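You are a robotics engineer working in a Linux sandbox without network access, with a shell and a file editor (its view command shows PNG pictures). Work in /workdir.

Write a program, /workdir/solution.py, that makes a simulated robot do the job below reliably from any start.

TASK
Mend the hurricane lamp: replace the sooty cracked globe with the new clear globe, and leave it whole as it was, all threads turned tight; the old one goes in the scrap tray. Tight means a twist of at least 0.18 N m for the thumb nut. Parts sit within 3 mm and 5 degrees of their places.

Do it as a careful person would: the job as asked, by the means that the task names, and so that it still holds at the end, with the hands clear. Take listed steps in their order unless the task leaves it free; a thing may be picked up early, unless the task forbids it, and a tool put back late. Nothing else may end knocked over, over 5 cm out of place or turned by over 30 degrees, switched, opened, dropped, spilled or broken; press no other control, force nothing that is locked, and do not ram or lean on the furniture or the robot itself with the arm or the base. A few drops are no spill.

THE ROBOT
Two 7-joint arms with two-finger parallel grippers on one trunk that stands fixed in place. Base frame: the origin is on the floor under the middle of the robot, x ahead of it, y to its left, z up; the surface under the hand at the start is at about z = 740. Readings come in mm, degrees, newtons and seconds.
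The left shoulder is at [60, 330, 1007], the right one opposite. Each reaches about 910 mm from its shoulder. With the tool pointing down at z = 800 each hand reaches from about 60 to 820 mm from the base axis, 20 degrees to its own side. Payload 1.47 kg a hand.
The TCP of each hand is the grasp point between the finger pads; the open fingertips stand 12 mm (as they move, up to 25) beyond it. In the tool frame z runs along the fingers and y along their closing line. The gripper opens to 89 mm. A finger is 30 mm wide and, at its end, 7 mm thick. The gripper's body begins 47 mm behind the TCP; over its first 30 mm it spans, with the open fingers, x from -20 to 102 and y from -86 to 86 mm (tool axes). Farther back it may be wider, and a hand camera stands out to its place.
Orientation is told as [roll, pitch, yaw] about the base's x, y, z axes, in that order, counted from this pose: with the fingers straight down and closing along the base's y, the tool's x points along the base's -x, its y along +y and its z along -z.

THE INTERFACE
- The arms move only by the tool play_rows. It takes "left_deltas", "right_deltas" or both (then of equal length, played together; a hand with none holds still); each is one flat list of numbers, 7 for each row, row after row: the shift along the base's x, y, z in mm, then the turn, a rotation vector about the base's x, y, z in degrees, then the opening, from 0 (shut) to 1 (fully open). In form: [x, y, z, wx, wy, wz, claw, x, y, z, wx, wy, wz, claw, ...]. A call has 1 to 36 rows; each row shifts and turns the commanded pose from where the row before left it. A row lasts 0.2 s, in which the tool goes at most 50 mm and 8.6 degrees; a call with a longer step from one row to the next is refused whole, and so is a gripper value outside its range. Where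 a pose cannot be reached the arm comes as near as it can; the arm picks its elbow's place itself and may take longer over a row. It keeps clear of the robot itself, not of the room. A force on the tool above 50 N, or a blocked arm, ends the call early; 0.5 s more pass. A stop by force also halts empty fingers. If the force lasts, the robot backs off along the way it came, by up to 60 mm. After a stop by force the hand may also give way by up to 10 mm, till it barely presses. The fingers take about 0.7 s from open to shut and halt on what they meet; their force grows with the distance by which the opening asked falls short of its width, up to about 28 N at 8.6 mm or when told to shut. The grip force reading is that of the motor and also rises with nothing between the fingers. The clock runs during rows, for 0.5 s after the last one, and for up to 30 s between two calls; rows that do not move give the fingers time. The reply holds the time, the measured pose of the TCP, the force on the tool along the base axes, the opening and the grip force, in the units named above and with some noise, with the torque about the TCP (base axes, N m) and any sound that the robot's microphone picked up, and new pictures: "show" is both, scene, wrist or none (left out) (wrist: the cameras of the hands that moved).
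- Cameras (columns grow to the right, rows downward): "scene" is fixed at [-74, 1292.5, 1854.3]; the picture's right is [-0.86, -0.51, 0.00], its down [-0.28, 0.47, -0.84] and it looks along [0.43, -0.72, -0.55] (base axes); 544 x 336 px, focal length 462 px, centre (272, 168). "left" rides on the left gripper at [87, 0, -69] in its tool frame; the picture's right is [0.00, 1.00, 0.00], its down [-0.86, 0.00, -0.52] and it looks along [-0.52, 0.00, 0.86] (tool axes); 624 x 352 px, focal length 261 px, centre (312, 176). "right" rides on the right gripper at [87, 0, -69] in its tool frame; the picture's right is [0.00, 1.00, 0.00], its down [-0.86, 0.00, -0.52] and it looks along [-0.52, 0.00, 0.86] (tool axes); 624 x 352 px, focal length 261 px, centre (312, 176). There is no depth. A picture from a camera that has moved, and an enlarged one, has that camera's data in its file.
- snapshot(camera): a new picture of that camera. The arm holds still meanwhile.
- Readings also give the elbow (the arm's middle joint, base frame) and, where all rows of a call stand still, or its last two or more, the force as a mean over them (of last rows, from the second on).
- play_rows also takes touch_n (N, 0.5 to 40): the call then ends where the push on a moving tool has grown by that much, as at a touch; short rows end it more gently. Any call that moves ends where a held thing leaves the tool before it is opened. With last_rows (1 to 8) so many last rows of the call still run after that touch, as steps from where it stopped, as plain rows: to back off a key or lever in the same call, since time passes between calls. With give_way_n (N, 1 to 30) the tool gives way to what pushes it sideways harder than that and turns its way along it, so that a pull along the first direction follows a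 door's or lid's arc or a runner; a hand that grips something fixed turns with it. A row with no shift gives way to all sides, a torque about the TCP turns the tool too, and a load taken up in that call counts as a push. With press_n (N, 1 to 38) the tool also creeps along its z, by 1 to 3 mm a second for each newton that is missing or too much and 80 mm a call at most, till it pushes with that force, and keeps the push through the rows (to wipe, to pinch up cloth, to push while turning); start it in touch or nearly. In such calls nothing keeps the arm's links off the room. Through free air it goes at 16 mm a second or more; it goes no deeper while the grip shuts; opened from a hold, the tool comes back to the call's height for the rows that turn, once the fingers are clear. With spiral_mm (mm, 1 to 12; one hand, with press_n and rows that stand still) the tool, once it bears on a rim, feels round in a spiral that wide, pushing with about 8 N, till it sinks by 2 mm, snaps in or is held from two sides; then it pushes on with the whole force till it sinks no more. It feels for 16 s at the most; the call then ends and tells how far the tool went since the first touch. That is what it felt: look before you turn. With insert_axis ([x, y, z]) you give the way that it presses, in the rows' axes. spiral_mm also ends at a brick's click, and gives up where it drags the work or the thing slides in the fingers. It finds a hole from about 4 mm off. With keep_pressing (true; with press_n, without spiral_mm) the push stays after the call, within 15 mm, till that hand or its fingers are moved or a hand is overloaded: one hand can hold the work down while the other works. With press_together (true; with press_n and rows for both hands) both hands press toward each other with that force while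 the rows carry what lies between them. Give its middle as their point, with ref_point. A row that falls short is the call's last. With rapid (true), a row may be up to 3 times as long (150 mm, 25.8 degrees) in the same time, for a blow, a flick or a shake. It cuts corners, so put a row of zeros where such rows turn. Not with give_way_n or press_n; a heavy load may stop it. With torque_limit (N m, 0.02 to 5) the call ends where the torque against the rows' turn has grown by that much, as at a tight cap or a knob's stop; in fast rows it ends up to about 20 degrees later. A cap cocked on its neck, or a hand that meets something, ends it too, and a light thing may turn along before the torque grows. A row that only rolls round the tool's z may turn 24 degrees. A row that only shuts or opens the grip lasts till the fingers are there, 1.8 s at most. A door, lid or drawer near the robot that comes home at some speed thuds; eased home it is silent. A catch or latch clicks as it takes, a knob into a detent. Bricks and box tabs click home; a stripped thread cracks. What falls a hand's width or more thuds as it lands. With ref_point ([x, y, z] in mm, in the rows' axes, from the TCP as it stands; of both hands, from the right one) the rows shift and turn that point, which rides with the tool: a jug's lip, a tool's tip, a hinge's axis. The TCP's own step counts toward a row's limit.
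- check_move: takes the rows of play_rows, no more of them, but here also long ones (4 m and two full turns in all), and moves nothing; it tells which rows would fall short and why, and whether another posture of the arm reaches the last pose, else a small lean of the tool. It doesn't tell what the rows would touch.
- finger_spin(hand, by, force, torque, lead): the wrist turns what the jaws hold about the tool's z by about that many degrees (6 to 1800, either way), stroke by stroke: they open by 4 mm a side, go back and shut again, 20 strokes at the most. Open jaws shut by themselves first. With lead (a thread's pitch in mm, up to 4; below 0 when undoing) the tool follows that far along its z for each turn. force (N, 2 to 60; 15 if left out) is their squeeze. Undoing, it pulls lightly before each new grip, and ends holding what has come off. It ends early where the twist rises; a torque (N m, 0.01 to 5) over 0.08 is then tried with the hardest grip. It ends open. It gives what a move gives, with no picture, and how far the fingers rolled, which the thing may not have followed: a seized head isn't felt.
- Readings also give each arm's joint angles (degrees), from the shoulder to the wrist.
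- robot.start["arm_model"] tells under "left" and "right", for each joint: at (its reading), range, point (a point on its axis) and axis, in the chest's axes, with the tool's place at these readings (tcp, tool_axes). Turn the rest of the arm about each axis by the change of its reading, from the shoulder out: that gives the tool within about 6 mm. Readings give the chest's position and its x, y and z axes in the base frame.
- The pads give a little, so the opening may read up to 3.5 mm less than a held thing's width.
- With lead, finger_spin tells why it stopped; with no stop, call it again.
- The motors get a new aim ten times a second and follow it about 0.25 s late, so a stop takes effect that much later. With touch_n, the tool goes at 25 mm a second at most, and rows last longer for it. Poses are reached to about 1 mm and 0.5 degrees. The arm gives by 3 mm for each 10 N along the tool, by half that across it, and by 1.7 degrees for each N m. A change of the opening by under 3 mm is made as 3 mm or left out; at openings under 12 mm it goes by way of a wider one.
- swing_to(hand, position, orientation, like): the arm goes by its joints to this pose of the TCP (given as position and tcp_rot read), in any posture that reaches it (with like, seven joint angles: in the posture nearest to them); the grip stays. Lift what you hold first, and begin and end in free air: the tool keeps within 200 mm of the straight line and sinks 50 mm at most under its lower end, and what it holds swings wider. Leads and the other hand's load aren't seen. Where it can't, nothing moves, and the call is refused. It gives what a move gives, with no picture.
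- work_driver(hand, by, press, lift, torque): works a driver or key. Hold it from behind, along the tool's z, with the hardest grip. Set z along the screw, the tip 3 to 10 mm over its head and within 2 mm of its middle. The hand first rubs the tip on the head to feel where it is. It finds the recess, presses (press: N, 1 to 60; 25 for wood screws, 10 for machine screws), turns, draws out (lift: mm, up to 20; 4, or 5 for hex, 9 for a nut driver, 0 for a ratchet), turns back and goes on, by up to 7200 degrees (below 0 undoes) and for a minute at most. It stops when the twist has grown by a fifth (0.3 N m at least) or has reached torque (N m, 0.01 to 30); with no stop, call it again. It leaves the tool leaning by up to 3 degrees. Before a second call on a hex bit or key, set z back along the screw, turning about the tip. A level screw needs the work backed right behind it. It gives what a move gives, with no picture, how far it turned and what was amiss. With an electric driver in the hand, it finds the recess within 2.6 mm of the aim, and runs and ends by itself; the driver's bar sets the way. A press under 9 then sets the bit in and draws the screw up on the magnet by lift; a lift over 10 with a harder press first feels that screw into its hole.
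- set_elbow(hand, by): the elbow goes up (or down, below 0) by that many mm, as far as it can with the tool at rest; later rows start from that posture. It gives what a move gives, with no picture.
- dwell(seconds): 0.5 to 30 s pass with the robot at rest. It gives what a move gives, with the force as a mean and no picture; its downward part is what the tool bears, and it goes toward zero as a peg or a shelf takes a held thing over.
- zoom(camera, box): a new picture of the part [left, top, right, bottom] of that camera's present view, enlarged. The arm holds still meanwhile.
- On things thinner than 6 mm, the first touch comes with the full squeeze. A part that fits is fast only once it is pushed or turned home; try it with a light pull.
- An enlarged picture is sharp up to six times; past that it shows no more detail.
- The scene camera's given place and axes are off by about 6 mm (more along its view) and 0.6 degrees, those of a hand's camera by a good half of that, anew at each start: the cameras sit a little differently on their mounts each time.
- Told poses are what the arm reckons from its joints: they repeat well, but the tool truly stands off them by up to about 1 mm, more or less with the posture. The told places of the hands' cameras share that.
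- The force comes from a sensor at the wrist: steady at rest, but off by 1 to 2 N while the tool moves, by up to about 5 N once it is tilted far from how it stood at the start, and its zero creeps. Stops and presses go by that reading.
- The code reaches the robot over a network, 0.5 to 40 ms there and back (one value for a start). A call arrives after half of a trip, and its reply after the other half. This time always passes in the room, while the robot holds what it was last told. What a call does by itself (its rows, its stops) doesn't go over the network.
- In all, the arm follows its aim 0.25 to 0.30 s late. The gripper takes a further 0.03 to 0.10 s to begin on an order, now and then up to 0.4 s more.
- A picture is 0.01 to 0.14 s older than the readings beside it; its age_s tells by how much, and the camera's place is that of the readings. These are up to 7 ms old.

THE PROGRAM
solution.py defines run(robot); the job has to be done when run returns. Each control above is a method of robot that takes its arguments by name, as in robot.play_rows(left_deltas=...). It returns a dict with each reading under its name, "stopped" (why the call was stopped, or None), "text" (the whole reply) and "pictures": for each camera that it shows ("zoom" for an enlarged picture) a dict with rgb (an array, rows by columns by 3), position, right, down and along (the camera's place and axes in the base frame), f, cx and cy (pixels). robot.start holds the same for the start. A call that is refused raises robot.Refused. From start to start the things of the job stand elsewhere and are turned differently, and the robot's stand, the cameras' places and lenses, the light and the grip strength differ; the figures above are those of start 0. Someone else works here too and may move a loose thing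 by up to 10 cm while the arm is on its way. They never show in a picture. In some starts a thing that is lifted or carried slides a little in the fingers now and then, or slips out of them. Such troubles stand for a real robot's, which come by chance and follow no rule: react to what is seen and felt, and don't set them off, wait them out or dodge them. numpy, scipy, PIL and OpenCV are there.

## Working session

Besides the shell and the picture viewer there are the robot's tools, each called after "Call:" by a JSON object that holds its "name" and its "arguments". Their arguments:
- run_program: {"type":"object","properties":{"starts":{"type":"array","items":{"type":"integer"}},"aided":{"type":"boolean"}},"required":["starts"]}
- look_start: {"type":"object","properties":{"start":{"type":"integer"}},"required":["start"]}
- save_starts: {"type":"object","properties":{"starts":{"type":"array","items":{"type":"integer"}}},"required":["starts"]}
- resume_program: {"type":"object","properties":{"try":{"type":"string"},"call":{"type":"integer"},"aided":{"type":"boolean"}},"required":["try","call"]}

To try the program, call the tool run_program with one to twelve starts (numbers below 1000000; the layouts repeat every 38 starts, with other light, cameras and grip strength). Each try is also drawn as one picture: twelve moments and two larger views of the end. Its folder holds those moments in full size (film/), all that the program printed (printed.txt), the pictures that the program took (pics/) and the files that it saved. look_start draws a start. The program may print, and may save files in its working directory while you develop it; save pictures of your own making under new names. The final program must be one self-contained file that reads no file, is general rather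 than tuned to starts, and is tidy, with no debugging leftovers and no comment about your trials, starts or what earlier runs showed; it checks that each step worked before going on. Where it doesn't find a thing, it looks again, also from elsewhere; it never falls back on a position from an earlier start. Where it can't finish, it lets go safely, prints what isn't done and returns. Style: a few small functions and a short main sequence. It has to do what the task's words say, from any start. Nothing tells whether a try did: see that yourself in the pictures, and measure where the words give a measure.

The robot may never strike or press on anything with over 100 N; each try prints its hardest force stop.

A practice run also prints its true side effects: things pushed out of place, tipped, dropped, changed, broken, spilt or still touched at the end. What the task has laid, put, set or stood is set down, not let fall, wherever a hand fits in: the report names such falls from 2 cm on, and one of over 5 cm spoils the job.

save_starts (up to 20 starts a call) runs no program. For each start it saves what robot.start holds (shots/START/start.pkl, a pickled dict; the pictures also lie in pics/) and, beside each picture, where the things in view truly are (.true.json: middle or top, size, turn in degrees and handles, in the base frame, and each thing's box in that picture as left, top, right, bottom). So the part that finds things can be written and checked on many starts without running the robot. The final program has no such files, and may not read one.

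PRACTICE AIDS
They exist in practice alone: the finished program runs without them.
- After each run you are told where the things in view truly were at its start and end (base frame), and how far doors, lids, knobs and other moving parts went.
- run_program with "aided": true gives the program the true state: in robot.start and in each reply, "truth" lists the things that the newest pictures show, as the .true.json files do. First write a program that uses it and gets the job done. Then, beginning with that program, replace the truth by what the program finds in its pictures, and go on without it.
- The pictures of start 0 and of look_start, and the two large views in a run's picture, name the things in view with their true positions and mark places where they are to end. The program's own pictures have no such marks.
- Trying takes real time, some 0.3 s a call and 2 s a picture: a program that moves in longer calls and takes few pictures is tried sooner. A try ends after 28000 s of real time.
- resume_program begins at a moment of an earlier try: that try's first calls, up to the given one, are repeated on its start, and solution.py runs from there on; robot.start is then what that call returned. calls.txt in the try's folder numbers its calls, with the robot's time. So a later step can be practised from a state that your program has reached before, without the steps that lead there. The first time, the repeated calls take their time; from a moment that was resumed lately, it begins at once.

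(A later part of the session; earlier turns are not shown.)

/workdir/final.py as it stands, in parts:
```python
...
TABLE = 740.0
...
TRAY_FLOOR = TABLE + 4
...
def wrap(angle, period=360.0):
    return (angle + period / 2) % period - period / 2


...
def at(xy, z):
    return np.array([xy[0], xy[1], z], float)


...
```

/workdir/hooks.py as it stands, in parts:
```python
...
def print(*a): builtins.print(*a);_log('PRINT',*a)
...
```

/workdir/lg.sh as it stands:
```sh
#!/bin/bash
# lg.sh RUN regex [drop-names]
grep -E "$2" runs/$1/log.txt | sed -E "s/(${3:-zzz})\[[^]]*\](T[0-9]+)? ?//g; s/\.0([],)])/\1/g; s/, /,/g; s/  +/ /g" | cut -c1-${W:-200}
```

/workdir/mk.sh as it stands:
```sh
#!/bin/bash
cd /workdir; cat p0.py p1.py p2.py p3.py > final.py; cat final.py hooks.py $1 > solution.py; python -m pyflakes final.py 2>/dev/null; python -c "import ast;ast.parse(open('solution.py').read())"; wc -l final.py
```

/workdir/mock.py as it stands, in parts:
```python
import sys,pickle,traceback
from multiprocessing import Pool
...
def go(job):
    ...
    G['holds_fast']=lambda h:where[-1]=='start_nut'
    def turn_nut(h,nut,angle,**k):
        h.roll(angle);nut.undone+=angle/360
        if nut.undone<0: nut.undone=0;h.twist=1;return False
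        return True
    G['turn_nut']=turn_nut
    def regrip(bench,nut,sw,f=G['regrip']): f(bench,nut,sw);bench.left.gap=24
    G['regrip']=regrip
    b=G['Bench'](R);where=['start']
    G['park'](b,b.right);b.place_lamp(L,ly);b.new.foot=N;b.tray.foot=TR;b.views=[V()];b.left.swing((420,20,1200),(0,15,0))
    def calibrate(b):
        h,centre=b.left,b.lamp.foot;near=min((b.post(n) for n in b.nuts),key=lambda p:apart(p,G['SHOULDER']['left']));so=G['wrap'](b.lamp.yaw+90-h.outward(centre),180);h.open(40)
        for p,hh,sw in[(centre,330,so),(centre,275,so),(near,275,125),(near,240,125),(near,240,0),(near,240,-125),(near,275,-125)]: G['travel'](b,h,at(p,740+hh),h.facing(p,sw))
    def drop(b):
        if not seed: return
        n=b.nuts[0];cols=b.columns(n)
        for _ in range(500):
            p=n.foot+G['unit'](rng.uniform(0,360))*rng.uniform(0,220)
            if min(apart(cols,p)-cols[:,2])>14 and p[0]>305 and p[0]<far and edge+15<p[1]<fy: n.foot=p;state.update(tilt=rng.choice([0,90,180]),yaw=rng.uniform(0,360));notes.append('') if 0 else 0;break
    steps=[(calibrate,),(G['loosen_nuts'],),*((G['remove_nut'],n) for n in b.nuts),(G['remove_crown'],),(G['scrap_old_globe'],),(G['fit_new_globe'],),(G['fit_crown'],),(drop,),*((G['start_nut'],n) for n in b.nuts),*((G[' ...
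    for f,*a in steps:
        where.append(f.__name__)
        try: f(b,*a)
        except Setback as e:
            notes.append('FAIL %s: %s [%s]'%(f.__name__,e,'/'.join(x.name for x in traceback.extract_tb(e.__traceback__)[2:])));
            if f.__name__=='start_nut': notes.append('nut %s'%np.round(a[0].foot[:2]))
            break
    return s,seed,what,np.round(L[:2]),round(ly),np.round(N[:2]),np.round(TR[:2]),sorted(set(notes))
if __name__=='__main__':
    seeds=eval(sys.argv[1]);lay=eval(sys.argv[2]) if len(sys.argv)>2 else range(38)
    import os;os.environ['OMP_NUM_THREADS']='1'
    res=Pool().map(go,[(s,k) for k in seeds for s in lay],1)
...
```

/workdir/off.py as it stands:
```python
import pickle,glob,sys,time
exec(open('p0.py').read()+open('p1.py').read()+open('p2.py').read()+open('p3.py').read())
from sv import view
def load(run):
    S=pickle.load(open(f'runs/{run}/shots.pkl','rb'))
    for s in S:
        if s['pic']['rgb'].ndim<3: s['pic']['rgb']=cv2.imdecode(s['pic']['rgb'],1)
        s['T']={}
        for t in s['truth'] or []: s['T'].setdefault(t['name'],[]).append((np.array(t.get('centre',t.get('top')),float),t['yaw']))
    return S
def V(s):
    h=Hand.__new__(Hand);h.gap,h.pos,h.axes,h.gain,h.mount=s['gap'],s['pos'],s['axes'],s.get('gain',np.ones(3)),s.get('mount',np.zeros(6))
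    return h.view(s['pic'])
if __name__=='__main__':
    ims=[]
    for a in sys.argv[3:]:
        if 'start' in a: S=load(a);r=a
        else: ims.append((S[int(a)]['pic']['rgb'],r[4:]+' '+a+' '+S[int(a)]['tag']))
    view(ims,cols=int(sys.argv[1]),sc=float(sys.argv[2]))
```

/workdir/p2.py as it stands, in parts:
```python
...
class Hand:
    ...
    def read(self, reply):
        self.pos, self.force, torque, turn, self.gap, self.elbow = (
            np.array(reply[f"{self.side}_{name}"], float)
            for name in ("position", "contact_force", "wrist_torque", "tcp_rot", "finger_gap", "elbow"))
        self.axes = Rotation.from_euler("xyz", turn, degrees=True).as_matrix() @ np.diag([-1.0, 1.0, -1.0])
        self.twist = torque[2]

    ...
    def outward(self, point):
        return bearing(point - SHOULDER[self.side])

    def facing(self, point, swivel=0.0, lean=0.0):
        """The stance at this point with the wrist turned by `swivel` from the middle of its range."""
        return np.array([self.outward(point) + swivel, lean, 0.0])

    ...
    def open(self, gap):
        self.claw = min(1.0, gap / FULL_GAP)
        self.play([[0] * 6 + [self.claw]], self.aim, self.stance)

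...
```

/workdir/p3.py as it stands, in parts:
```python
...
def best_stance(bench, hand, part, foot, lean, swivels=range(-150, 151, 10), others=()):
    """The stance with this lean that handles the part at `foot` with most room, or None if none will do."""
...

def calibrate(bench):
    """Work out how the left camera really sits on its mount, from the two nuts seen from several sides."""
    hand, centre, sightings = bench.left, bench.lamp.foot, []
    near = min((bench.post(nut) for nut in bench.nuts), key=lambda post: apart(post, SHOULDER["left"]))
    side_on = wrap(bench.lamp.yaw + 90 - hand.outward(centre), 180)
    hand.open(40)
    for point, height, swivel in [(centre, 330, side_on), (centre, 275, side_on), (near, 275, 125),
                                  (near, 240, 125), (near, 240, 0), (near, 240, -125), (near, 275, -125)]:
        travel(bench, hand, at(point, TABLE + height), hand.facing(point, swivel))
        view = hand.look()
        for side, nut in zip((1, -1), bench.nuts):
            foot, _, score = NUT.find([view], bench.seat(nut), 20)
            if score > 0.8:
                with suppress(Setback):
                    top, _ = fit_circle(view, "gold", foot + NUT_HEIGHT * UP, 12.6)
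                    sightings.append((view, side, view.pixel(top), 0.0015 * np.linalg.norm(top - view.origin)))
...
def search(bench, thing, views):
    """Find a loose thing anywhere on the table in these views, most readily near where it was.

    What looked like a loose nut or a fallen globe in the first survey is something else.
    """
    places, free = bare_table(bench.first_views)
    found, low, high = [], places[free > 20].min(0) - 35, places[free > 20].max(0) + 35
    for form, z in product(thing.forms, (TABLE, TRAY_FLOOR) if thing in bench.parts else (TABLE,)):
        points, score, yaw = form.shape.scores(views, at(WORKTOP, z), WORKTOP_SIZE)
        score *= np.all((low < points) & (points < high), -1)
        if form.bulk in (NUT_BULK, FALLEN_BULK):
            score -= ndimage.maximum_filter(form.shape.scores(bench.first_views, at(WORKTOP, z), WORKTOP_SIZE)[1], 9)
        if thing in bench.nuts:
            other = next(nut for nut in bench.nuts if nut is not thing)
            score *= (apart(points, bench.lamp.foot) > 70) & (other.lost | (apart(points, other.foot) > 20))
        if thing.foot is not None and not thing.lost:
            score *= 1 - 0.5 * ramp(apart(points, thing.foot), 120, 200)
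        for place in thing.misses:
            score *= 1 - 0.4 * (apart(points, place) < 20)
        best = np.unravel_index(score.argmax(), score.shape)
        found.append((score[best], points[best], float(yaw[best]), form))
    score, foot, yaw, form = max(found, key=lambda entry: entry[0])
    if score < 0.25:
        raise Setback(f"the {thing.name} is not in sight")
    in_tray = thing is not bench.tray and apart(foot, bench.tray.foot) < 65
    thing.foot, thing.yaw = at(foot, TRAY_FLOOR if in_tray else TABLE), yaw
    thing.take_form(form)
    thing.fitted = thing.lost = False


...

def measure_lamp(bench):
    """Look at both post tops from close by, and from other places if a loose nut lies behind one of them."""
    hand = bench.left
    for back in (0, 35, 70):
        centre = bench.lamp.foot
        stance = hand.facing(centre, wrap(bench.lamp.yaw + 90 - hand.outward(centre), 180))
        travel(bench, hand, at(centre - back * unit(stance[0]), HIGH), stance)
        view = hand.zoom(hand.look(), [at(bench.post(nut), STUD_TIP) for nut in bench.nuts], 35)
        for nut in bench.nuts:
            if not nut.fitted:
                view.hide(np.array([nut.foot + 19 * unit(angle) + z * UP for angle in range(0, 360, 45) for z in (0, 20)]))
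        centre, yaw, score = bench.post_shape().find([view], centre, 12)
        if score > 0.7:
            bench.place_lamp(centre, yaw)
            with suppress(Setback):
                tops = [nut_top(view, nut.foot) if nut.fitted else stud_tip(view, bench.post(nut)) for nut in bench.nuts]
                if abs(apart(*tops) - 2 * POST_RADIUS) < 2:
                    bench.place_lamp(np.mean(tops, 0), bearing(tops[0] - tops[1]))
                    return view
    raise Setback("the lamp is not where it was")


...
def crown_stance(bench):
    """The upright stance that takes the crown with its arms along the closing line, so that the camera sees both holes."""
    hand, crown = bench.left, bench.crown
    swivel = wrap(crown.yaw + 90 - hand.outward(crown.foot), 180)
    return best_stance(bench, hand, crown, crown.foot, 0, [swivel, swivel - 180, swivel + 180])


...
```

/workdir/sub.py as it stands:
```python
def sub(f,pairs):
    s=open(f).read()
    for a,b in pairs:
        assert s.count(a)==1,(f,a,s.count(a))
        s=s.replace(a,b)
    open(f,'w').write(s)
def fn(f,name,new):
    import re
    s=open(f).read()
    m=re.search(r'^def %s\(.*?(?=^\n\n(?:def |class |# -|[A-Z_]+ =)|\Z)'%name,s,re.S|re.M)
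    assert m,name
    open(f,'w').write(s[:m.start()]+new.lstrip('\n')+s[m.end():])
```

Call:
{"name": "run_program", "arguments": {"starts": [159,154,161,162,163,164,165,166,167,168,169,170], "aided": true}}

```text
start 159: the program ran to its end; ended at 967 s after 588 calls; force stops 0; side effects: none; picture: runs/061_start159/film.png
truly, at the start (base frame, mm): lamp tank middle [398.0, 123.0, 831.0], turned -94.0 degrees; clear globe middle [397.0, -43.0, 795.0], turned 18.0 degrees; lamp crown middle [398.0, 123.0, 934.0], turned -94.0 degrees; thumb nut middle [402.0, 191.0, 918.0], turned -94.0 degrees; thumb nut middle [393.0, 55.0, 918.0], turned -94.0 degrees; sooty cracked globe middle [398.0, 123.0, 851.0], turned -94.0 degrees; scrap tray top [646.0, -149.0, 744.0], turned -89.0 degrees; perch ring middle [565.0, 470.0, 746.0], turned -90.0 degrees
truly, at the end (base frame, mm): lamp tank middle [402.0, 118.0, 831.0], turned -93.0 degrees; clear globe middle [402.0, 117.0, 851.0], turned 16.0 degrees; lamp crown middle [402.0, 118.0, 934.0], turned -93.0 degrees; thumb nut middle [406.0, 186.0, 918.0], turned 14.0 degrees; thumb nut middle [398.0, 50.0, 918.0], turned 21.0 degrees; sooty cracked globe middle [655.0, -153.0, 799.0], turned -121.0 degrees; perch ring middle [565.0, 470.0, 746.0], turned -90.0 degrees
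start nut: the thumb nut is not where it was
The lamp is mended.

start 154: the program ran to its end; ended at 911 s after 593 calls; force stops 0; side effects: none; picture: runs/061_start154/film.png
truly, at the start (base frame, mm): lamp tank middle [584.0, 201.0, 831.0], turned -71.0 degrees; clear globe middle [544.0, -197.0, 795.0], turned 33.0 degrees; lamp crown middle [584.0, 201.0, 934.0], turned -71.0 degrees; thumb nut middle [562.0, 265.0, 918.0], turned -71.0 degrees; thumb nut middle [607.0, 136.0, 918.0], turned -71.0 degrees; sooty cracked globe middle [584.0, 201.0, 851.0], turned -71.0 degrees; scrap tray top [522.0, -14.0, 744.0], turned -103.0 degrees; scrap tray middle [522.0, -14.0, 752.0], turned -103.0 degrees
truly, at the end (base frame, mm): lamp tank middle [585.0, 197.0, 831.0], turned -68.0 degrees; clear globe middle [584.0, 196.0, 851.0], turned 45.0 degrees; lamp crown middle [585.0, 197.0, 934.0], turned -68.0 degrees; thumb nut middle [560.0, 260.0, 918.0], turned 82.0 degrees; thumb nut middle [611.0, 134.0, 918.0], turned 74.0 degrees; sooty cracked globe middle [523.0, -14.0, 799.0], turned -80.0 degrees; scrap tray top [522.0, -14.0, 744.0], turned -103.0 degrees; perch ring middle [565.0, 470.0, 746.0], turned -90.0 degrees
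The lamp is mended.

start 161: the program ran to its end; ended at 925 s after 569 calls; force stops 0; side effects: none; picture: runs/061_start161/film.png
truly, at the start (base frame, mm): lamp tank middle [670.0, 351.0, 831.0], turned -178.0 degrees; clear globe middle [465.0, 152.0, 795.0], turned 36.0 degrees; lamp crown middle [670.0, 351.0, 934.0], turned -178.0 degrees; thumb nut middle [738.0, 353.0, 918.0], turned -178.0 degrees; thumb nut middle [602.0, 348.0, 918.0], turned -178.0 degrees; sooty cracked globe middle [670.0, 351.0, 851.0], turned -178.0 degrees; scrap tray top [726.0, 186.0, 744.0], turned 88.0 degrees; perch ring middle [615.0, 620.0, 746.0], turned -90.0 degrees
truly, at the end (base frame, mm): lamp tank middle [663.0, 339.0, 831.0], turned 173.0 degrees; clear globe middle [664.0, 339.0, 851.0], turned 52.0 degrees; lamp crown middle [663.0, 339.0, 934.0], turned -7.0 degrees; thumb nut middle [730.0, 331.0, 918.0], turned -50.0 degrees; thumb nut middle [596.0, 348.0, 918.0], turned -45.0 degrees; sooty cracked globe middle [728.0, 185.0, 799.0], turned 168.0 degrees
The lamp is mended.

start 162: the program ran to its end; ended at 917 s after 588 calls; force stops 0; side effects: none; picture: runs/061_start162/film.png
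truly, at the start (base frame, mm): lamp tank middle [671.0, 213.0, 831.0], turned -107.0 degrees; clear globe middle [569.0, 36.0, 795.0], turned 75.0 degrees; lamp crown middle [671.0, 213.0, 934.0], turned -107.0 degrees; thumb nut middle [691.0, 279.0, 918.0], turned -107.0 degrees; thumb nut middle [652.0, 148.0, 918.0], turned -107.0 degrees; sooty cracked globe middle [671.0, 213.0, 851.0], turned -107.0 degrees; scrap tray top [785.0, 2.0, 744.0], turned -81.0 degrees
truly, at the end (base frame, mm): lamp tank middle [670.0, 212.0, 831.0], turned -109.0 degrees; clear globe middle [670.0, 211.0, 851.0], turned 130.0 degrees; lamp crown middle [670.0, 212.0, 934.0], turned -109.0 degrees; thumb nut middle [693.0, 276.0, 918.0], turned 40.0 degrees; thumb nut middle [647.0, 147.0, 918.0], turned 140.0 degrees; sooty cracked globe middle [787.0, 1.0, 799.0], turned 176.0 degrees
The lamp is mended.

start 163: the program ran to its end; ended at 925 s after 570 calls; force stops 0; side effects: none; picture: runs/061_start163/film.png
truly, at the start (base frame, mm): lamp tank middle [644.0, 119.0, 831.0], turned -114.0 degrees; clear globe middle [637.0, -75.0, 795.0], turned 126.0 degrees; lamp crown middle [644.0, 119.0, 934.0], turned -114.0 degrees; thumb nut middle [672.0, 181.0, 918.0], turned -114.0 degrees; thumb nut middle [616.0, 57.0, 918.0], turned -114.0 degrees; sooty cracked globe middle [644.0, 119.0, 851.0], turned -114.0 degrees; scrap tray top [788.0, -123.0, 744.0], turned -87.0 degrees
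truly, at the end (base frame, mm): lamp tank middle [647.0, 122.0, 831.0], turned -116.0 degrees; clear globe middle [648.0, 122.0, 851.0], turned -168.0 degrees; lamp crown middle [647.0, 122.0, 934.0], turned -116.0 degrees; thumb nut middle [677.0, 182.0, 918.0], turned 34.0 degrees; thumb nut middle [616.0, 61.0, 918.0], turned 25.0 degrees; sooty cracked globe middle [789.0, -124.0, 799.0], turned -134.0 degrees
The lamp is mended.

start 164: the program ran to its end; ended at 899 s after 584 calls; force stops 0; side effects: none; picture: runs/061_start164/film.png
truly, at the start (base frame, mm): lamp tank middle [583.0, 226.0, 831.0], turned -63.0 degrees; clear globe middle [445.0, 10.0, 795.0], turned 164.0 degrees; lamp crown middle [583.0, 226.0, 934.0], turned -63.0 degrees; thumb nut middle [552.0, 287.0, 918.0], turned -63.0 degrees; thumb nut middle [613.0, 166.0, 918.0], turned -63.0 degrees; sooty cracked globe middle [583.0, 226.0, 851.0], turned -63.0 degrees; scrap tray top [658.0, -18.0, 744.0], turned 66.0 degrees; scrap tray middle [658.0, -18.0, 752.0], turned 66.0 degrees
truly, at the end (base frame, mm): lamp tank middle [581.0, 227.0, 831.0], turned -62.0 degrees; clear globe middle [581.0, 226.0, 851.0], turned -178.0 degrees; lamp crown middle [581.0, 227.0, 934.0], turned -62.0 degrees; thumb nut middle [549.0, 287.0, 918.0], turned 87.0 degrees; thumb nut middle [613.0, 167.0, 918.0], turned 77.0 degrees; sooty cracked globe middle [660.0, -16.0, 799.0], turned -70.0 degrees; perch ring middle [615.0, 570.0, 746.0], turned -90.0 degrees
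The lamp is mended.

start 165: the program ran to its end; ended at 891 s after 567 calls; force stops 0; side effects: none; picture: runs/061_start165/film.png
truly, at the start (base frame, mm): lamp tank middle [573.0, 140.0, 831.0], turned -88.0 degrees; clear globe middle [514.0, -69.0, 795.0], turned -61.0 degrees; lamp crown middle [573.0, 140.0, 934.0], turned -88.0 degrees; thumb nut middle [571.0, 208.0, 918.0], turned -88.0 degrees; thumb nut middle [575.0, 72.0, 918.0], turned -88.0 degrees; sooty cracked globe middle [573.0, 140.0, 851.0], turned -88.0 degrees; scrap tray top [678.0, -47.0, 744.0], turned -99.0 degrees
truly, at the end (base frame, mm): lamp tank middle [573.0, 134.0, 831.0], turned -87.0 degrees; clear globe middle [572.0, 133.0, 851.0], turned -62.0 degrees; lamp crown middle [573.0, 134.0, 934.0], turned -87.0 degrees; thumb nut middle [570.0, 202.0, 918.0], turned -26.0 degrees; thumb nut middle [577.0, 66.0, 918.0], turned 65.0 degrees; sooty cracked globe middle [679.0, -49.0, 799.0], turned -65.0 degrees; perch ring middle [615.0, 520.0, 746.0], turned -90.0 degrees
The lamp is mended.

start 166: the program ran to its end; ended at 890 s after 572 calls; force stops 0; side effects: none; picture: runs/061_start166/film.png
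truly, at the start (base frame, mm): lamp tank middle [554.0, 176.0, 831.0], turned -6.0 degrees; clear globe middle [551.0, 26.0, 795.0], turned -34.0 degrees; lamp crown middle [554.0, 176.0, 934.0], turned -6.0 degrees; thumb nut middle [486.0, 184.0, 918.0], turned -6.0 degrees; thumb nut middle [621.0, 169.0, 918.0], turned -6.0 degrees; sooty cracked globe middle [554.0, 176.0, 851.0], turned -6.0 degrees; scrap tray top [716.0, -25.0, 744.0], turned -66.0 degrees
truly, at the end (base frame, mm): lamp tank middle [554.0, 180.0, 831.0], turned -9.0 degrees; clear globe middle [554.0, 181.0, 851.0], turned -21.0 degrees; lamp crown middle [554.0, 180.0, 934.0], turned -9.0 degrees; thumb nut middle [487.0, 191.0, 918.0], turned 115.0 degrees; thumb nut middle [621.0, 169.0, 918.0], turned 120.0 degrees; sooty cracked globe middle [717.0, -26.0, 799.0], turned -18.0 degrees; perch ring middle [615.0, 570.0, 746.0], turned -90.0 degrees
The lamp is mended.

start 167: the program ran to its end; ended at 985 s after 618 calls; force stops 0; side effects: none; picture: runs/061_start167/film.png
truly, at the start (base frame, mm): lamp tank middle [599.0, 216.0, 831.0], turned -29.0 degrees; clear globe middle [579.0, -23.0, 795.0], turned -86.0 degrees; lamp crown middle [599.0, 216.0, 934.0], turned -29.0 degrees; thumb nut middle [540.0, 249.0, 918.0], turned -29.0 degrees; thumb nut middle [658.0, 183.0, 918.0], turned -29.0 degrees; sooty cracked globe middle [599.0, 216.0, 851.0], turned -29.0 degrees; scrap tray top [742.0, 4.0, 744.0], turned 15.0 degrees
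truly, at the end (base frame, mm): lamp tank middle [596.0, 214.0, 831.0], turned -26.0 degrees; clear globe middle [595.0, 213.0, 851.0], turned -57.0 degrees; lamp crown middle [596.0, 214.0, 934.0], turned -26.0 degrees; thumb nut middle [535.0, 244.0, 918.0], turned 132.0 degrees; thumb nut middle [657.0, 184.0, 918.0], turned 127.0 degrees; sooty cracked globe middle [742.0, 4.0, 799.0], turned -40.0 degrees; scrap tray top [742.0, 4.0, 744.0], turned 15.0 degrees
fit new globe: the new globe slipped out of the fingers
The lamp is mended.

start 168: the program ran to its end; ended at 887 s after 579 calls; force stops 0; side effects: none; picture: runs/061_start168/film.png
truly, at the start (base frame, mm): lamp tank middle [553.0, 185.0, 831.0], turned -63.0 degrees; clear globe middle [763.0, 126.0, 795.0], turned -142.0 degrees; lamp crown middle [553.0, 185.0, 934.0], turned -63.0 degrees; thumb nut middle [522.0, 246.0, 918.0], turned -63.0 degrees; thumb nut middle [584.0, 125.0, 918.0], turned -63.0 degrees; sooty cracked globe middle [553.0, 185.0, 851.0], turned -63.0 degrees; scrap tray top [727.0, -50.0, 744.0], turned -67.0 degrees
truly, at the end (base frame, mm): lamp tank middle [554.0, 183.0, 831.0], turned -59.0 degrees; clear globe middle [554.0, 182.0, 851.0], turned -153.0 degrees; lamp crown middle [554.0, 183.0, 934.0], turned -59.0 degrees; thumb nut middle [520.0, 242.0, 918.0], turned 92.0 degrees; thumb nut middle [589.0, 125.0, 918.0], turned 70.0 degrees; sooty cracked globe middle [729.0, -51.0, 799.0], turned -62.0 degrees; scrap tray top [727.0, -50.0, 744.0], turned -67.0 degrees
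The lamp is mended.

start 169: the program ran to its end; ended at 916 s after 563 calls; force stops 0; side effects: none; picture: runs/061_start169/film.png
truly, at the start (base frame, mm): lamp tank middle [704.0, 209.0, 831.0], turned -132.0 degrees; clear globe middle [492.0, 81.0, 795.0], turned -61.0 degrees; lamp crown middle [704.0, 209.0, 934.0], turned -132.0 degrees; thumb nut middle [749.0, 259.0, 918.0], turned -132.0 degrees; thumb nut middle [658.0, 158.0, 918.0], turned -132.0 degrees; sooty cracked globe middle [704.0, 209.0, 851.0], turned -132.0 degrees; scrap tray top [415.0, -109.0, 744.0], turned 80.0 degrees; scrap tray middle [415.0, -109.0, 752.0], turned 80.0 degrees
truly, at the end (base frame, mm): lamp tank middle [702.0, 205.0, 831.0], turned -134.0 degrees; clear globe middle [702.0, 205.0, 851.0], turned -25.0 degrees; lamp crown middle [702.0, 205.0, 934.0], turned -134.0 degrees; thumb nut middle [749.0, 254.0, 918.0], turned 111.0 degrees; thumb nut middle [655.0, 156.0, 918.0], turned -10.0 degrees; sooty cracked globe middle [414.0, -109.0, 799.0], turned 169.0 degrees; scrap tray top [415.0, -109.0, 744.0], turned 80.0 degrees; perch ring middle [615.0, 520.0, 746.0], turned -90.0 degrees
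The lamp is mended.

start 170: the program ran to its end; ended at 915 s after 583 calls; force stops 0; side effects: none; picture: runs/061_start170/film.png
truly, at the start (base frame, mm): lamp tank middle [572.0, 145.0, 831.0], turned -88.0 degrees; clear globe middle [534.0, -19.0, 795.0], turned 136.0 degrees; lamp crown middle [572.0, 145.0, 934.0], turned -88.0 degrees; thumb nut middle [570.0, 213.0, 918.0], turned -88.0 degrees; thumb nut middle [574.0, 77.0, 918.0], turned -88.0 degrees; sooty cracked globe middle [572.0, 145.0, 851.0], turned -88.0 degrees; scrap tray top [767.0, -89.0, 744.0], turned 169.0 degrees
truly, at the end (base frame, mm): lamp tank middle [572.0, 145.0, 831.0], turned -87.0 degrees; clear globe middle [573.0, 145.0, 851.0], turned 130.0 degrees; lamp crown middle [572.0, 145.0, 934.0], turned -87.0 degrees; thumb nut middle [568.0, 213.0, 918.0], turned 49.0 degrees; thumb nut middle [576.0, 77.0, 918.0], turned 67.0 degrees; sooty cracked globe middle [767.0, -90.0, 799.0], turned -129.0 degrees
The lamp is mended.
```

```bash
cd /workdir; W=200 ./lg.sh 061_start167 'fit_new|PIC|!|STOP|PRINT|grasp' 'tank|crown|tray|nut|lamp|scrap' | awk '/fit_new/{p=1} p' | head -12;  W=250 ./lg.sh 061_start159 'PIC|!|STOP|PRINT|> start_nut' 'tank|crown|tray|lamp|scrap|sooty|clear' | awk '/start_nut/{p=1} p' | head -14; python - <<'E'
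import glob,re
n=0
for r in sorted(glob.glob('runs/0[3-6]*')):
    try: T=open(r+'/log.txt').read()
    except: continue
    if 'is mended' not in T: continue
    L=[l for l in T.split('\n') if 'PIC' in l and 'tank[' in l and 'crown[' in l]
    if not L: continue
    a=int(re.search(r'tank\[[^\]]*,(-?\d+)\]',L[-1])[1]);b=int(re.search(r'crown\[[^\]]*,(-?\d+)\]',L[-1])[1]);n+=1
    if abs((a-b+180)%360-180)>2: print(r,a,b,'PRINT' in T.replace('PRINT The',''))
print(n)
E
python off.py 2 0.9 061_start161 23 24
```

```text
 418.8 > fit_new_globe 
 424.5 PIC 26 call 251 snapshot clear[579,-23,795,-86] sooty[742,4,799,-40] 
 424.5 PIC 27 call 252 zoom 
 426.4 PIC 28 call 254 snapshot clear[579,-23,795,-86] sooty[742,4,799,-40] 
 426.4 PIC 29 call 255 zoom 
 437.1 PIC 30 call 259 snapshot clear[579,-23,795,-86] sooty[742,4,799,-40] 
 437.1 PIC 31 call 260 zoom 
 442.8 grasp L new globe -> None pos [576.2,-23.7,855.7] F [0.3,0.1,0.8] tw -0.01 gap 53.5 J [29,37,7,84,-5,60,3]
 445.2 STOP call 266 stopped in row 4 (left hand): the held thing left the tool; the commanded pose is now the measured one [] [576,-23.8,936.5]
 445.2 ! play call 266 left the new globe slipped out of the fingers to [576.5,-23.5,958] [-34.42,0,0] pos [576,-23.8,936.5] F [0.4,0.3,0.6] gap 0.0 J [29,32,8,78,-4,70,3]
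 445.2 PRINT fit new globe: the new globe slipped out of the fingers
 461.6 PIC 32 call 277 snapshot clear[579,-23,795,-80] sooty[742,4,799,-40]
 514.3 > start_nut thumb nut
 527.0 PIC 41 call 316 snapshot nut[433,273,747,-72] nut[280,10,747,-106] 
 527.0 PRINT start nut: the thumb nut is not where it was
 543.3 PIC 42 call 327 snapshot nut[433,273,747,-72] nut[280,10,747,-106] 
 544.9 PIC 43 call 329 snapshot nut[433,273,747,-72] nut[280,10,747,-106] 
 547.7 PIC 44 call 331 snapshot nut[433,273,747,-72] nut[280,10,747,-106] 
 549.3 PIC 45 call 333 snapshot nut[433,273,747,-72] nut[280,10,747,-106] 
 549.3 > start_nut thumb nut
 575.5 PIC 46 call 339 snapshot nut[433,273,747,-72] nut[280,10,747,-106] 
 575.5 PIC 47 call 340 zoom 
 588.3 PIC 48 call 348 snapshot nut[392,185,952,57]T1 nut[280,10,747,-106] 
 588.3 PIC 49 call 349 zoom 
 616.5 > start_nut thumb nut
 632.3 PIC 50 call 375 snapshot nut[387,188,923,177] nut[280,10,747,-106] 
runs/034_start47 173 -7 True
runs/060_start153 -39 141 True
runs/061_start161 173 -7 False
87
```

```bash
cd /workdir; for i in 0 1 2 3; do cp p$i.py p${i}_v6.py; done; python - <<'E'
from sub import *
sub('p3.py',[('''def measure_lamp(bench):
    """Look at both post tops from close by, and from other places if a loose nut lies behind one of them."""
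    hand = bench.left
    for back in (0, 35, 70):
        centre = bench.lamp.foot
        stance = hand.facing(centre, wrap(bench.lamp.yaw + 90 - hand.outward(centre), 180))
''','''def side_on(bench):
    """The left hand's swivel for closing along the line of the posts; a crown in it then hangs the way round that it sat."""
    hand, lamp = bench.left, bench.lamp
    swivel = wrap(lamp.yaw - hand.outward(lamp.foot) - (hand.load_yaw if hand.load is bench.crown else 90))
    return swivel if hand.load is bench.crown and abs(swivel) < 150 else wrap(swivel, 180)


def measure_lamp(bench):
    """Look at both post tops from close by, and from other places if a loose nut lies behind one of them."""
    hand = bench.left
    for back in (0, 35, 70):
        centre = bench.lamp.foot
        stance = hand.facing(centre, side_on(bench))
'''),
('''    side_on = wrap(bench.lamp.yaw + 90 - hand.outward(centre), 180)
    hand.open(40)
    for point, height, swivel in [(centre, 330, side_on), (centre, 275, side_on), (near, 275, 125),
''','''    hand.open(40)
    for point, height, swivel in [(centre, 330, side_on(bench)), (centre, 275, side_on(bench)), (near, 275, 125),
'''),
('''    thing.foot, thing.yaw = at(foot, TRAY_FLOOR if in_tray else TABLE), yaw
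''','''    thing.foot = at(foot, TRAY_FLOOR if in_tray else TABLE)
    thing.yaw += wrap(yaw - thing.yaw, 180 if thing is bench.crown else 360)
''')])
s=open('p3.py').read()
a=s.index('def side_on');b=s.index('def measure_lamp');f=s[a:b];s=s[:a]+s[b:]
s=s.replace('def calibrate(bench):',f+'def calibrate(bench):')
open('p3.py','w').write(s)
E
./mk.sh; sed -i "s/    return s,seed,what/    if abs(G['wrap'](b.crown.yaw-b.lamp.yaw))>5 or FL: notes.append('flip')\n    return s,seed,what/; s/    b=G\['Bench'\](R);where/    FL=[]\n    def let_go(h,l,f=G['let_go']):\n        p=h.load;f(h,l)\n        if p is b.crown and p.fitted and abs(G['wrap'](b.crown.yaw-b.lamp.yaw))>5: FL.append(1)\n    G['let_go']=let_go\n    b=G['Bench'](R);where/" mock.py; OMP_NUM_THREADS=1 timeout 560 python mock.py '[0,1,2]'
```

```text
1454 final.py
```

```bash
cd /workdir; pkill -f mock.py; time OMP_NUM_THREADS=1 timeout 560 python mock.py '[0]' '[9,1,7,2]'; uptime
```

```text
0 of 4 with notes; 0 fail
 02:02:36 up 11:36,  0 users,  load average: 0.53, 1.29, 1.53
real	0m6.822s
user	0m12.447s
sys	0m0.232s
```

```bash
cd /workdir; python - <<'E'
from sub import *
sub('mock.py',[('''        try: f(b,*a)
''','''        import signal
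        def boom(*_): raise KeyError
        signal.signal(signal.SIGALRM,boom);signal.alarm(25)
        try: f(b,*a);signal.alarm(0)
        except KeyError as e:
            notes.append('SLOW %s %s'%('/'.join(x.name for x in traceback.extract_tb(e.__traceback__)[1:]),np.round(b.nuts[0].foot[:2])));break
''')])
E
time OMP_NUM_THREADS=1 timeout 570 python mock.py '[0,1,2]'
```

```text
real	9m30.013s
user	0m0.234s
sys	0m0.036s
```

```bash
cd /workdir; pkill -f mock.py; cat > m2.py <<'E'
import mock,time,sys
for k in eval(sys.argv[1]):
  for s in range(38):
    t=time.time();r=mock.go((s,k));dt=time.time()-t
    if r[-1] or dt>8: print(round(dt),*r,flush=True)
  print('done',k,flush=True)
E
export OMP_NUM_THREADS=1 OPENBLAS_NUM_THREADS=1; (timeout 300 python m2.py '[1]' > a.txt 2>&1 &) ; timeout 300 python m2.py '[0,2]'; cat a.txt
```

```text
3 10 0  [671. 213.] -107 [569.  36.] [785.   2.] ['flip']
3 30 0  [654. 287.] -96 [510.  26.] [731.  23.] ['flip']
4 31 0  [597.  44.] -96 [378. -46.] [ 623. -166.] ['flip']
done 0
27 1 2 N [596. 248.] -40 [343.  59.] [684.  -8.] ['SLOW start_nut/lay_nut_flat/fetch/put_aside/free_spot/<genexpr>/best_stance/<genexpr>/clearance/apart/norm/boom [314. 128.]']
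27 3 2 N [513. 157.] -129 [348.  19.] [ 603. -135.] ['SLOW start_nut/lay_nut_flat/fetch/put_aside/free_spot/best_stance/<genexpr>/clearance/outward/boom [428. 359.]']
27 5 2 N [613. 201.] -35 [613.  37.] [ 835. -129.] ['SLOW start_nut/lay_nut_flat/fetch/put_aside/free_spot/<genexpr>/best_stance/<genexpr>/clearance/append/ravel/boom [494. 236.]']
27 8 2 T [497.   8.] -107 [728.  89.] [ 668. -173.] ['SLOW start_nut/lay_nut_flat/fetch/put_aside/free_spot/<genexpr>/best_stance/<genexpr>/clearance/apart/norm/boom [476. 130.]']
28 0 1 N [490. 167.] -62 [452. -29.] [722. -61.] ['SLOW start_nut/lay_nut_flat/fetch/put_aside/free_spot/<genexpr>/best_stance/<genexpr>/clearance/apart/norm/boom [626. 387.]']
27 1 1 N [596. 248.] -40 [358. 145.] [684.  -8.] ['SLOW start_nut/lay_nut_flat/tip_nut/tip_nut/free_spot/<genexpr>/best_stance/<genexpr>/clearance/boom [560.  70.]']
28 4 1 N [585. 116.] -110 [ 514. -121.] [ 681. -167.] ['SLOW start_nut/lay_nut_flat/fetch/put_aside/free_spot/<genexpr>/best_stance/<genexpr>/clearance/apart/norm/boom [498. 248.]']
27 6 1 N [639. 107.] -137 [454.  13.] [711. -95.] ['SLOW start_nut/travel/<genexpr>/way_clearance/<genexpr>/clearance/boom [500. 190.]']
28 8 1 L [459. -33.] -125 [728.  89.] [ 760. -145.] ['SLOW start_nut/lay_nut_flat/fetch/put_aside/free_spot/<genexpr>/best_stance/<genexpr>/clearance/apart/_norm_dispatcher/boom [381. 127.]']
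27 10 1 N [671. 213.] -107 [484.  29.] [785.   2.] ['SLOW start_nut/lay_nut_flat/fetch/put_aside/free_spot/<genexpr>/best_stance/<genexpr>/clearance/axes_of/diag/boom [467. 269.]', 'flip']
3 12 1 L [633. 151.] -121 [445.  10.] [658. -18.] ['flip']
27 14 1 L [599. 232.] 18 [551.  26.] [716. -25.] ['SLOW start_nut/lay_nut_flat/tip_nut/tip_nut/free_spot/<genexpr>/best_stance/<genexpr>/clearance/_clip/boom [480.  90.]']
27 15 1 N [599. 216.] -29 [518. -70.] [742.   4.] ['SLOW start_nut/lay_nut_flat/tip_nut/tip_nut/free_spot/<genexpr>/best_stance/<genexpr>/clearance/axes_of/boom [480. 110.]']
27 16 1 L [625. 163.] -51 [763. 126.] [727. -50.] ['SLOW start_nut/lay_nut_flat/fetch/put_aside/free_spot/<genexpr>/best_stance/reaches/stretch/axes_of/boom [423. 284.]']
```

```bash
cd /workdir; export OMP_NUM_THREADS=1 OPENBLAS_NUM_THREADS=1; sed -i 's/signal.alarm(25)/signal.alarm(int(os.environ.get("AL",25)))/; s/^import sys,pickle,traceback/import sys,pickle,traceback,os/; s/^SRC=open(.final.py.).read()/SRC=open(os.environ.get("SRC","final.py")).read()/' mock.py; cat p0_v4.py p1_v4.py p2_v4.py p3_v4.py > f4.py;  cat p0_v5.py p1_v5.py p2_v5.py p3_v5.py > f5.py; cat > m3.py <<'E'
import mock,time,sys
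for s,k in eval(sys.argv[1]):
    t=time.time();r=mock.go((s,k));print(round(time.time()-t),*r,flush=True)
E
(AL=200 SRC=f4.py timeout 400 python m3.py '[(1,2),(3,2),(0,1),(14,1)]' > a.txt 2>&1 &); AL=200 timeout 400 python m3.py '[(1,2),(3,2),(0,1),(14,1)]'; cat a.txt
```

```text
49 1 2 N [596. 248.] -40 [343.  59.] [684.  -8.] []
44 3 2 N [513. 157.] -129 [348.  19.] [ 603. -135.] []
50 0 1 N [490. 167.] -62 [452. -29.] [722. -61.] []
39 14 1 L [599. 232.] 18 [551.  26.] [716. -25.] []
52 1 2 N [596. 248.] -40 [343.  59.] [684.  -8.] []
44 3 2 N [513. 157.] -129 [348.  19.] [ 603. -135.] []
51 0 1 N [490. 167.] -62 [452. -29.] [722. -61.] []
```

```bash
cd /workdir; export OMP_NUM_THREADS=1 OPENBLAS_NUM_THREADS=1; python - <<'E'
from sub import *
fn('p3.py','crown_stance','''def crown_stance(bench):
    """An upright stance that takes the crown with its arms along the closing line, so that the camera sees both holes."""
    hand, crown, lamp = bench.left, bench.crown, bench.lamp
    as_taken_off = hand.outward(lamp.foot) + side_on(bench) + crown.yaw - lamp.yaw
    swivels = wrap(as_taken_off + np.array([0, 180]) - hand.outward(crown.foot))
    stances = (best_stance(bench, hand, crown, crown.foot, 0, [swivel]) for swivel in swivels[abs(swivels) <= 160])
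    return next((stance for stance in stances if stance is not None), None)
''')
E
./mk.sh; sed -i 's/        if not seed: return/        if not seed or os.environ.get("ND"): return/; s/    import os;os.environ/    os.environ/' mock.py; time ND=1 timeout 500 python mock.py '[0,1,2,3]'
```

```text
1456 final.py
17 1 L [748. 276.] -149 [492.  81.] [ 415. -109.] ['reach left 690 go/loosen_nuts/leave_nut', 'reach left 690 go/loosen_nuts/turn_nut', 'reach left 690 go/remove_nut/turn_nut', 'reach left 690 go/start_nut/leave_nut', 'reach left 690 go/start_nut/turn_nut', 'reach left 690 go/tighten_nut/leave_nut', 'reach left 690 go/tighten_nut/nip_up', 'reach left 690 loosen_nuts/close_on_nut/creep', 'reach left 690 regrip/regrip/settle', 'reach left 690 regrip/regrip/swivel_to', 'reach left 690 remove_nut/close_on_nut/creep', 'reach left 690 remove_nut/regrip/regrip', 'reach left 690 run_down/regrip/regrip', 'reach left 690 tighten_nut/close_on_nut/creep', 'reach left 690 tighten_nut/regrip/regrip', 'reach left 690 tighten_nut/run_down/turn_nut', 'reach left 700 go/start_nut/turn_nut', 'reach left 700 loosen_nuts/close_on_nut/settle', 'reach left 700 mapstar/go/start_nut', 'reach left 700 regrip/regrip/swivel_to', 'reach left 700 remove_nut/close_on_nut/settle', 'reach left 700 start_nut/regrip/regrip', 'reach left 700 start_nut/tap_home/lower', 'reach left 700 start_nut/tap_home/settle', 'reach left 700 tighten_nut/close_on_nut/settle']
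10 3 L [752. 191.] -85 [569.  36.] [785.   2.] ['reach left 660 fit_crown/tap_home/lower', 'reach left 660 fit_crown/tap_home/settle', 'reach left 660 go/fit_crown/tap_home', 'reach left 660 let_go/let_go/release', 'reach left 660 mapstar/go/fit_crown', 'reach left 660 remove_crown/pick/creep', 'reach left 670 go/remove_crown/pick', 'reach left 680 go/loosen_nuts/leave_nut', 'reach left 680 go/loosen_nuts/turn_nut', 'reach left 680 go/remove_nut/turn_nut', 'reach left 680 go/start_nut/leave_nut', 'reach left 680 go/start_nut/turn_nut', 'reach left 680 go/tighten_nut/leave_nut', 'reach left 680 go/tighten_nut/nip_up', 'reach left 680 loosen_nuts/close_on_nut/creep', 'reach left 680 loosen_nuts/close_on_nut/settle', 'reach left 680 mapstar/go/start_nut', 'reach left 680 regrip/regrip/settle', 'reach left 680 regrip/regrip/swivel_to', 'reach left 680 remove_nut/close_on_nut/creep', 'reach left 680 remove_nut/close_on_nut/settle', 'reach left 680 remove_nut/regrip/regrip', 'reach left 680 run_down/regrip/regrip', 'reach left 680 start_nut/regrip/regrip', 'reach left 680 start_nut/tap_home/lower', 'reach left 680 start_nut/tap_home/settle', 'reach left 680 tighten_nut/close_on_nut/creep', 'reach left 680 tighten_nut/close_on_nut/settle', 'reach left 680 tighten_nut/regrip/regrip', 'reach left 680 tighten_nut/run_down/turn_nut']
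2 of 152 with notes; 0 fail
real	4m16.629s
user	8m25.389s
sys	0m2.966s
```

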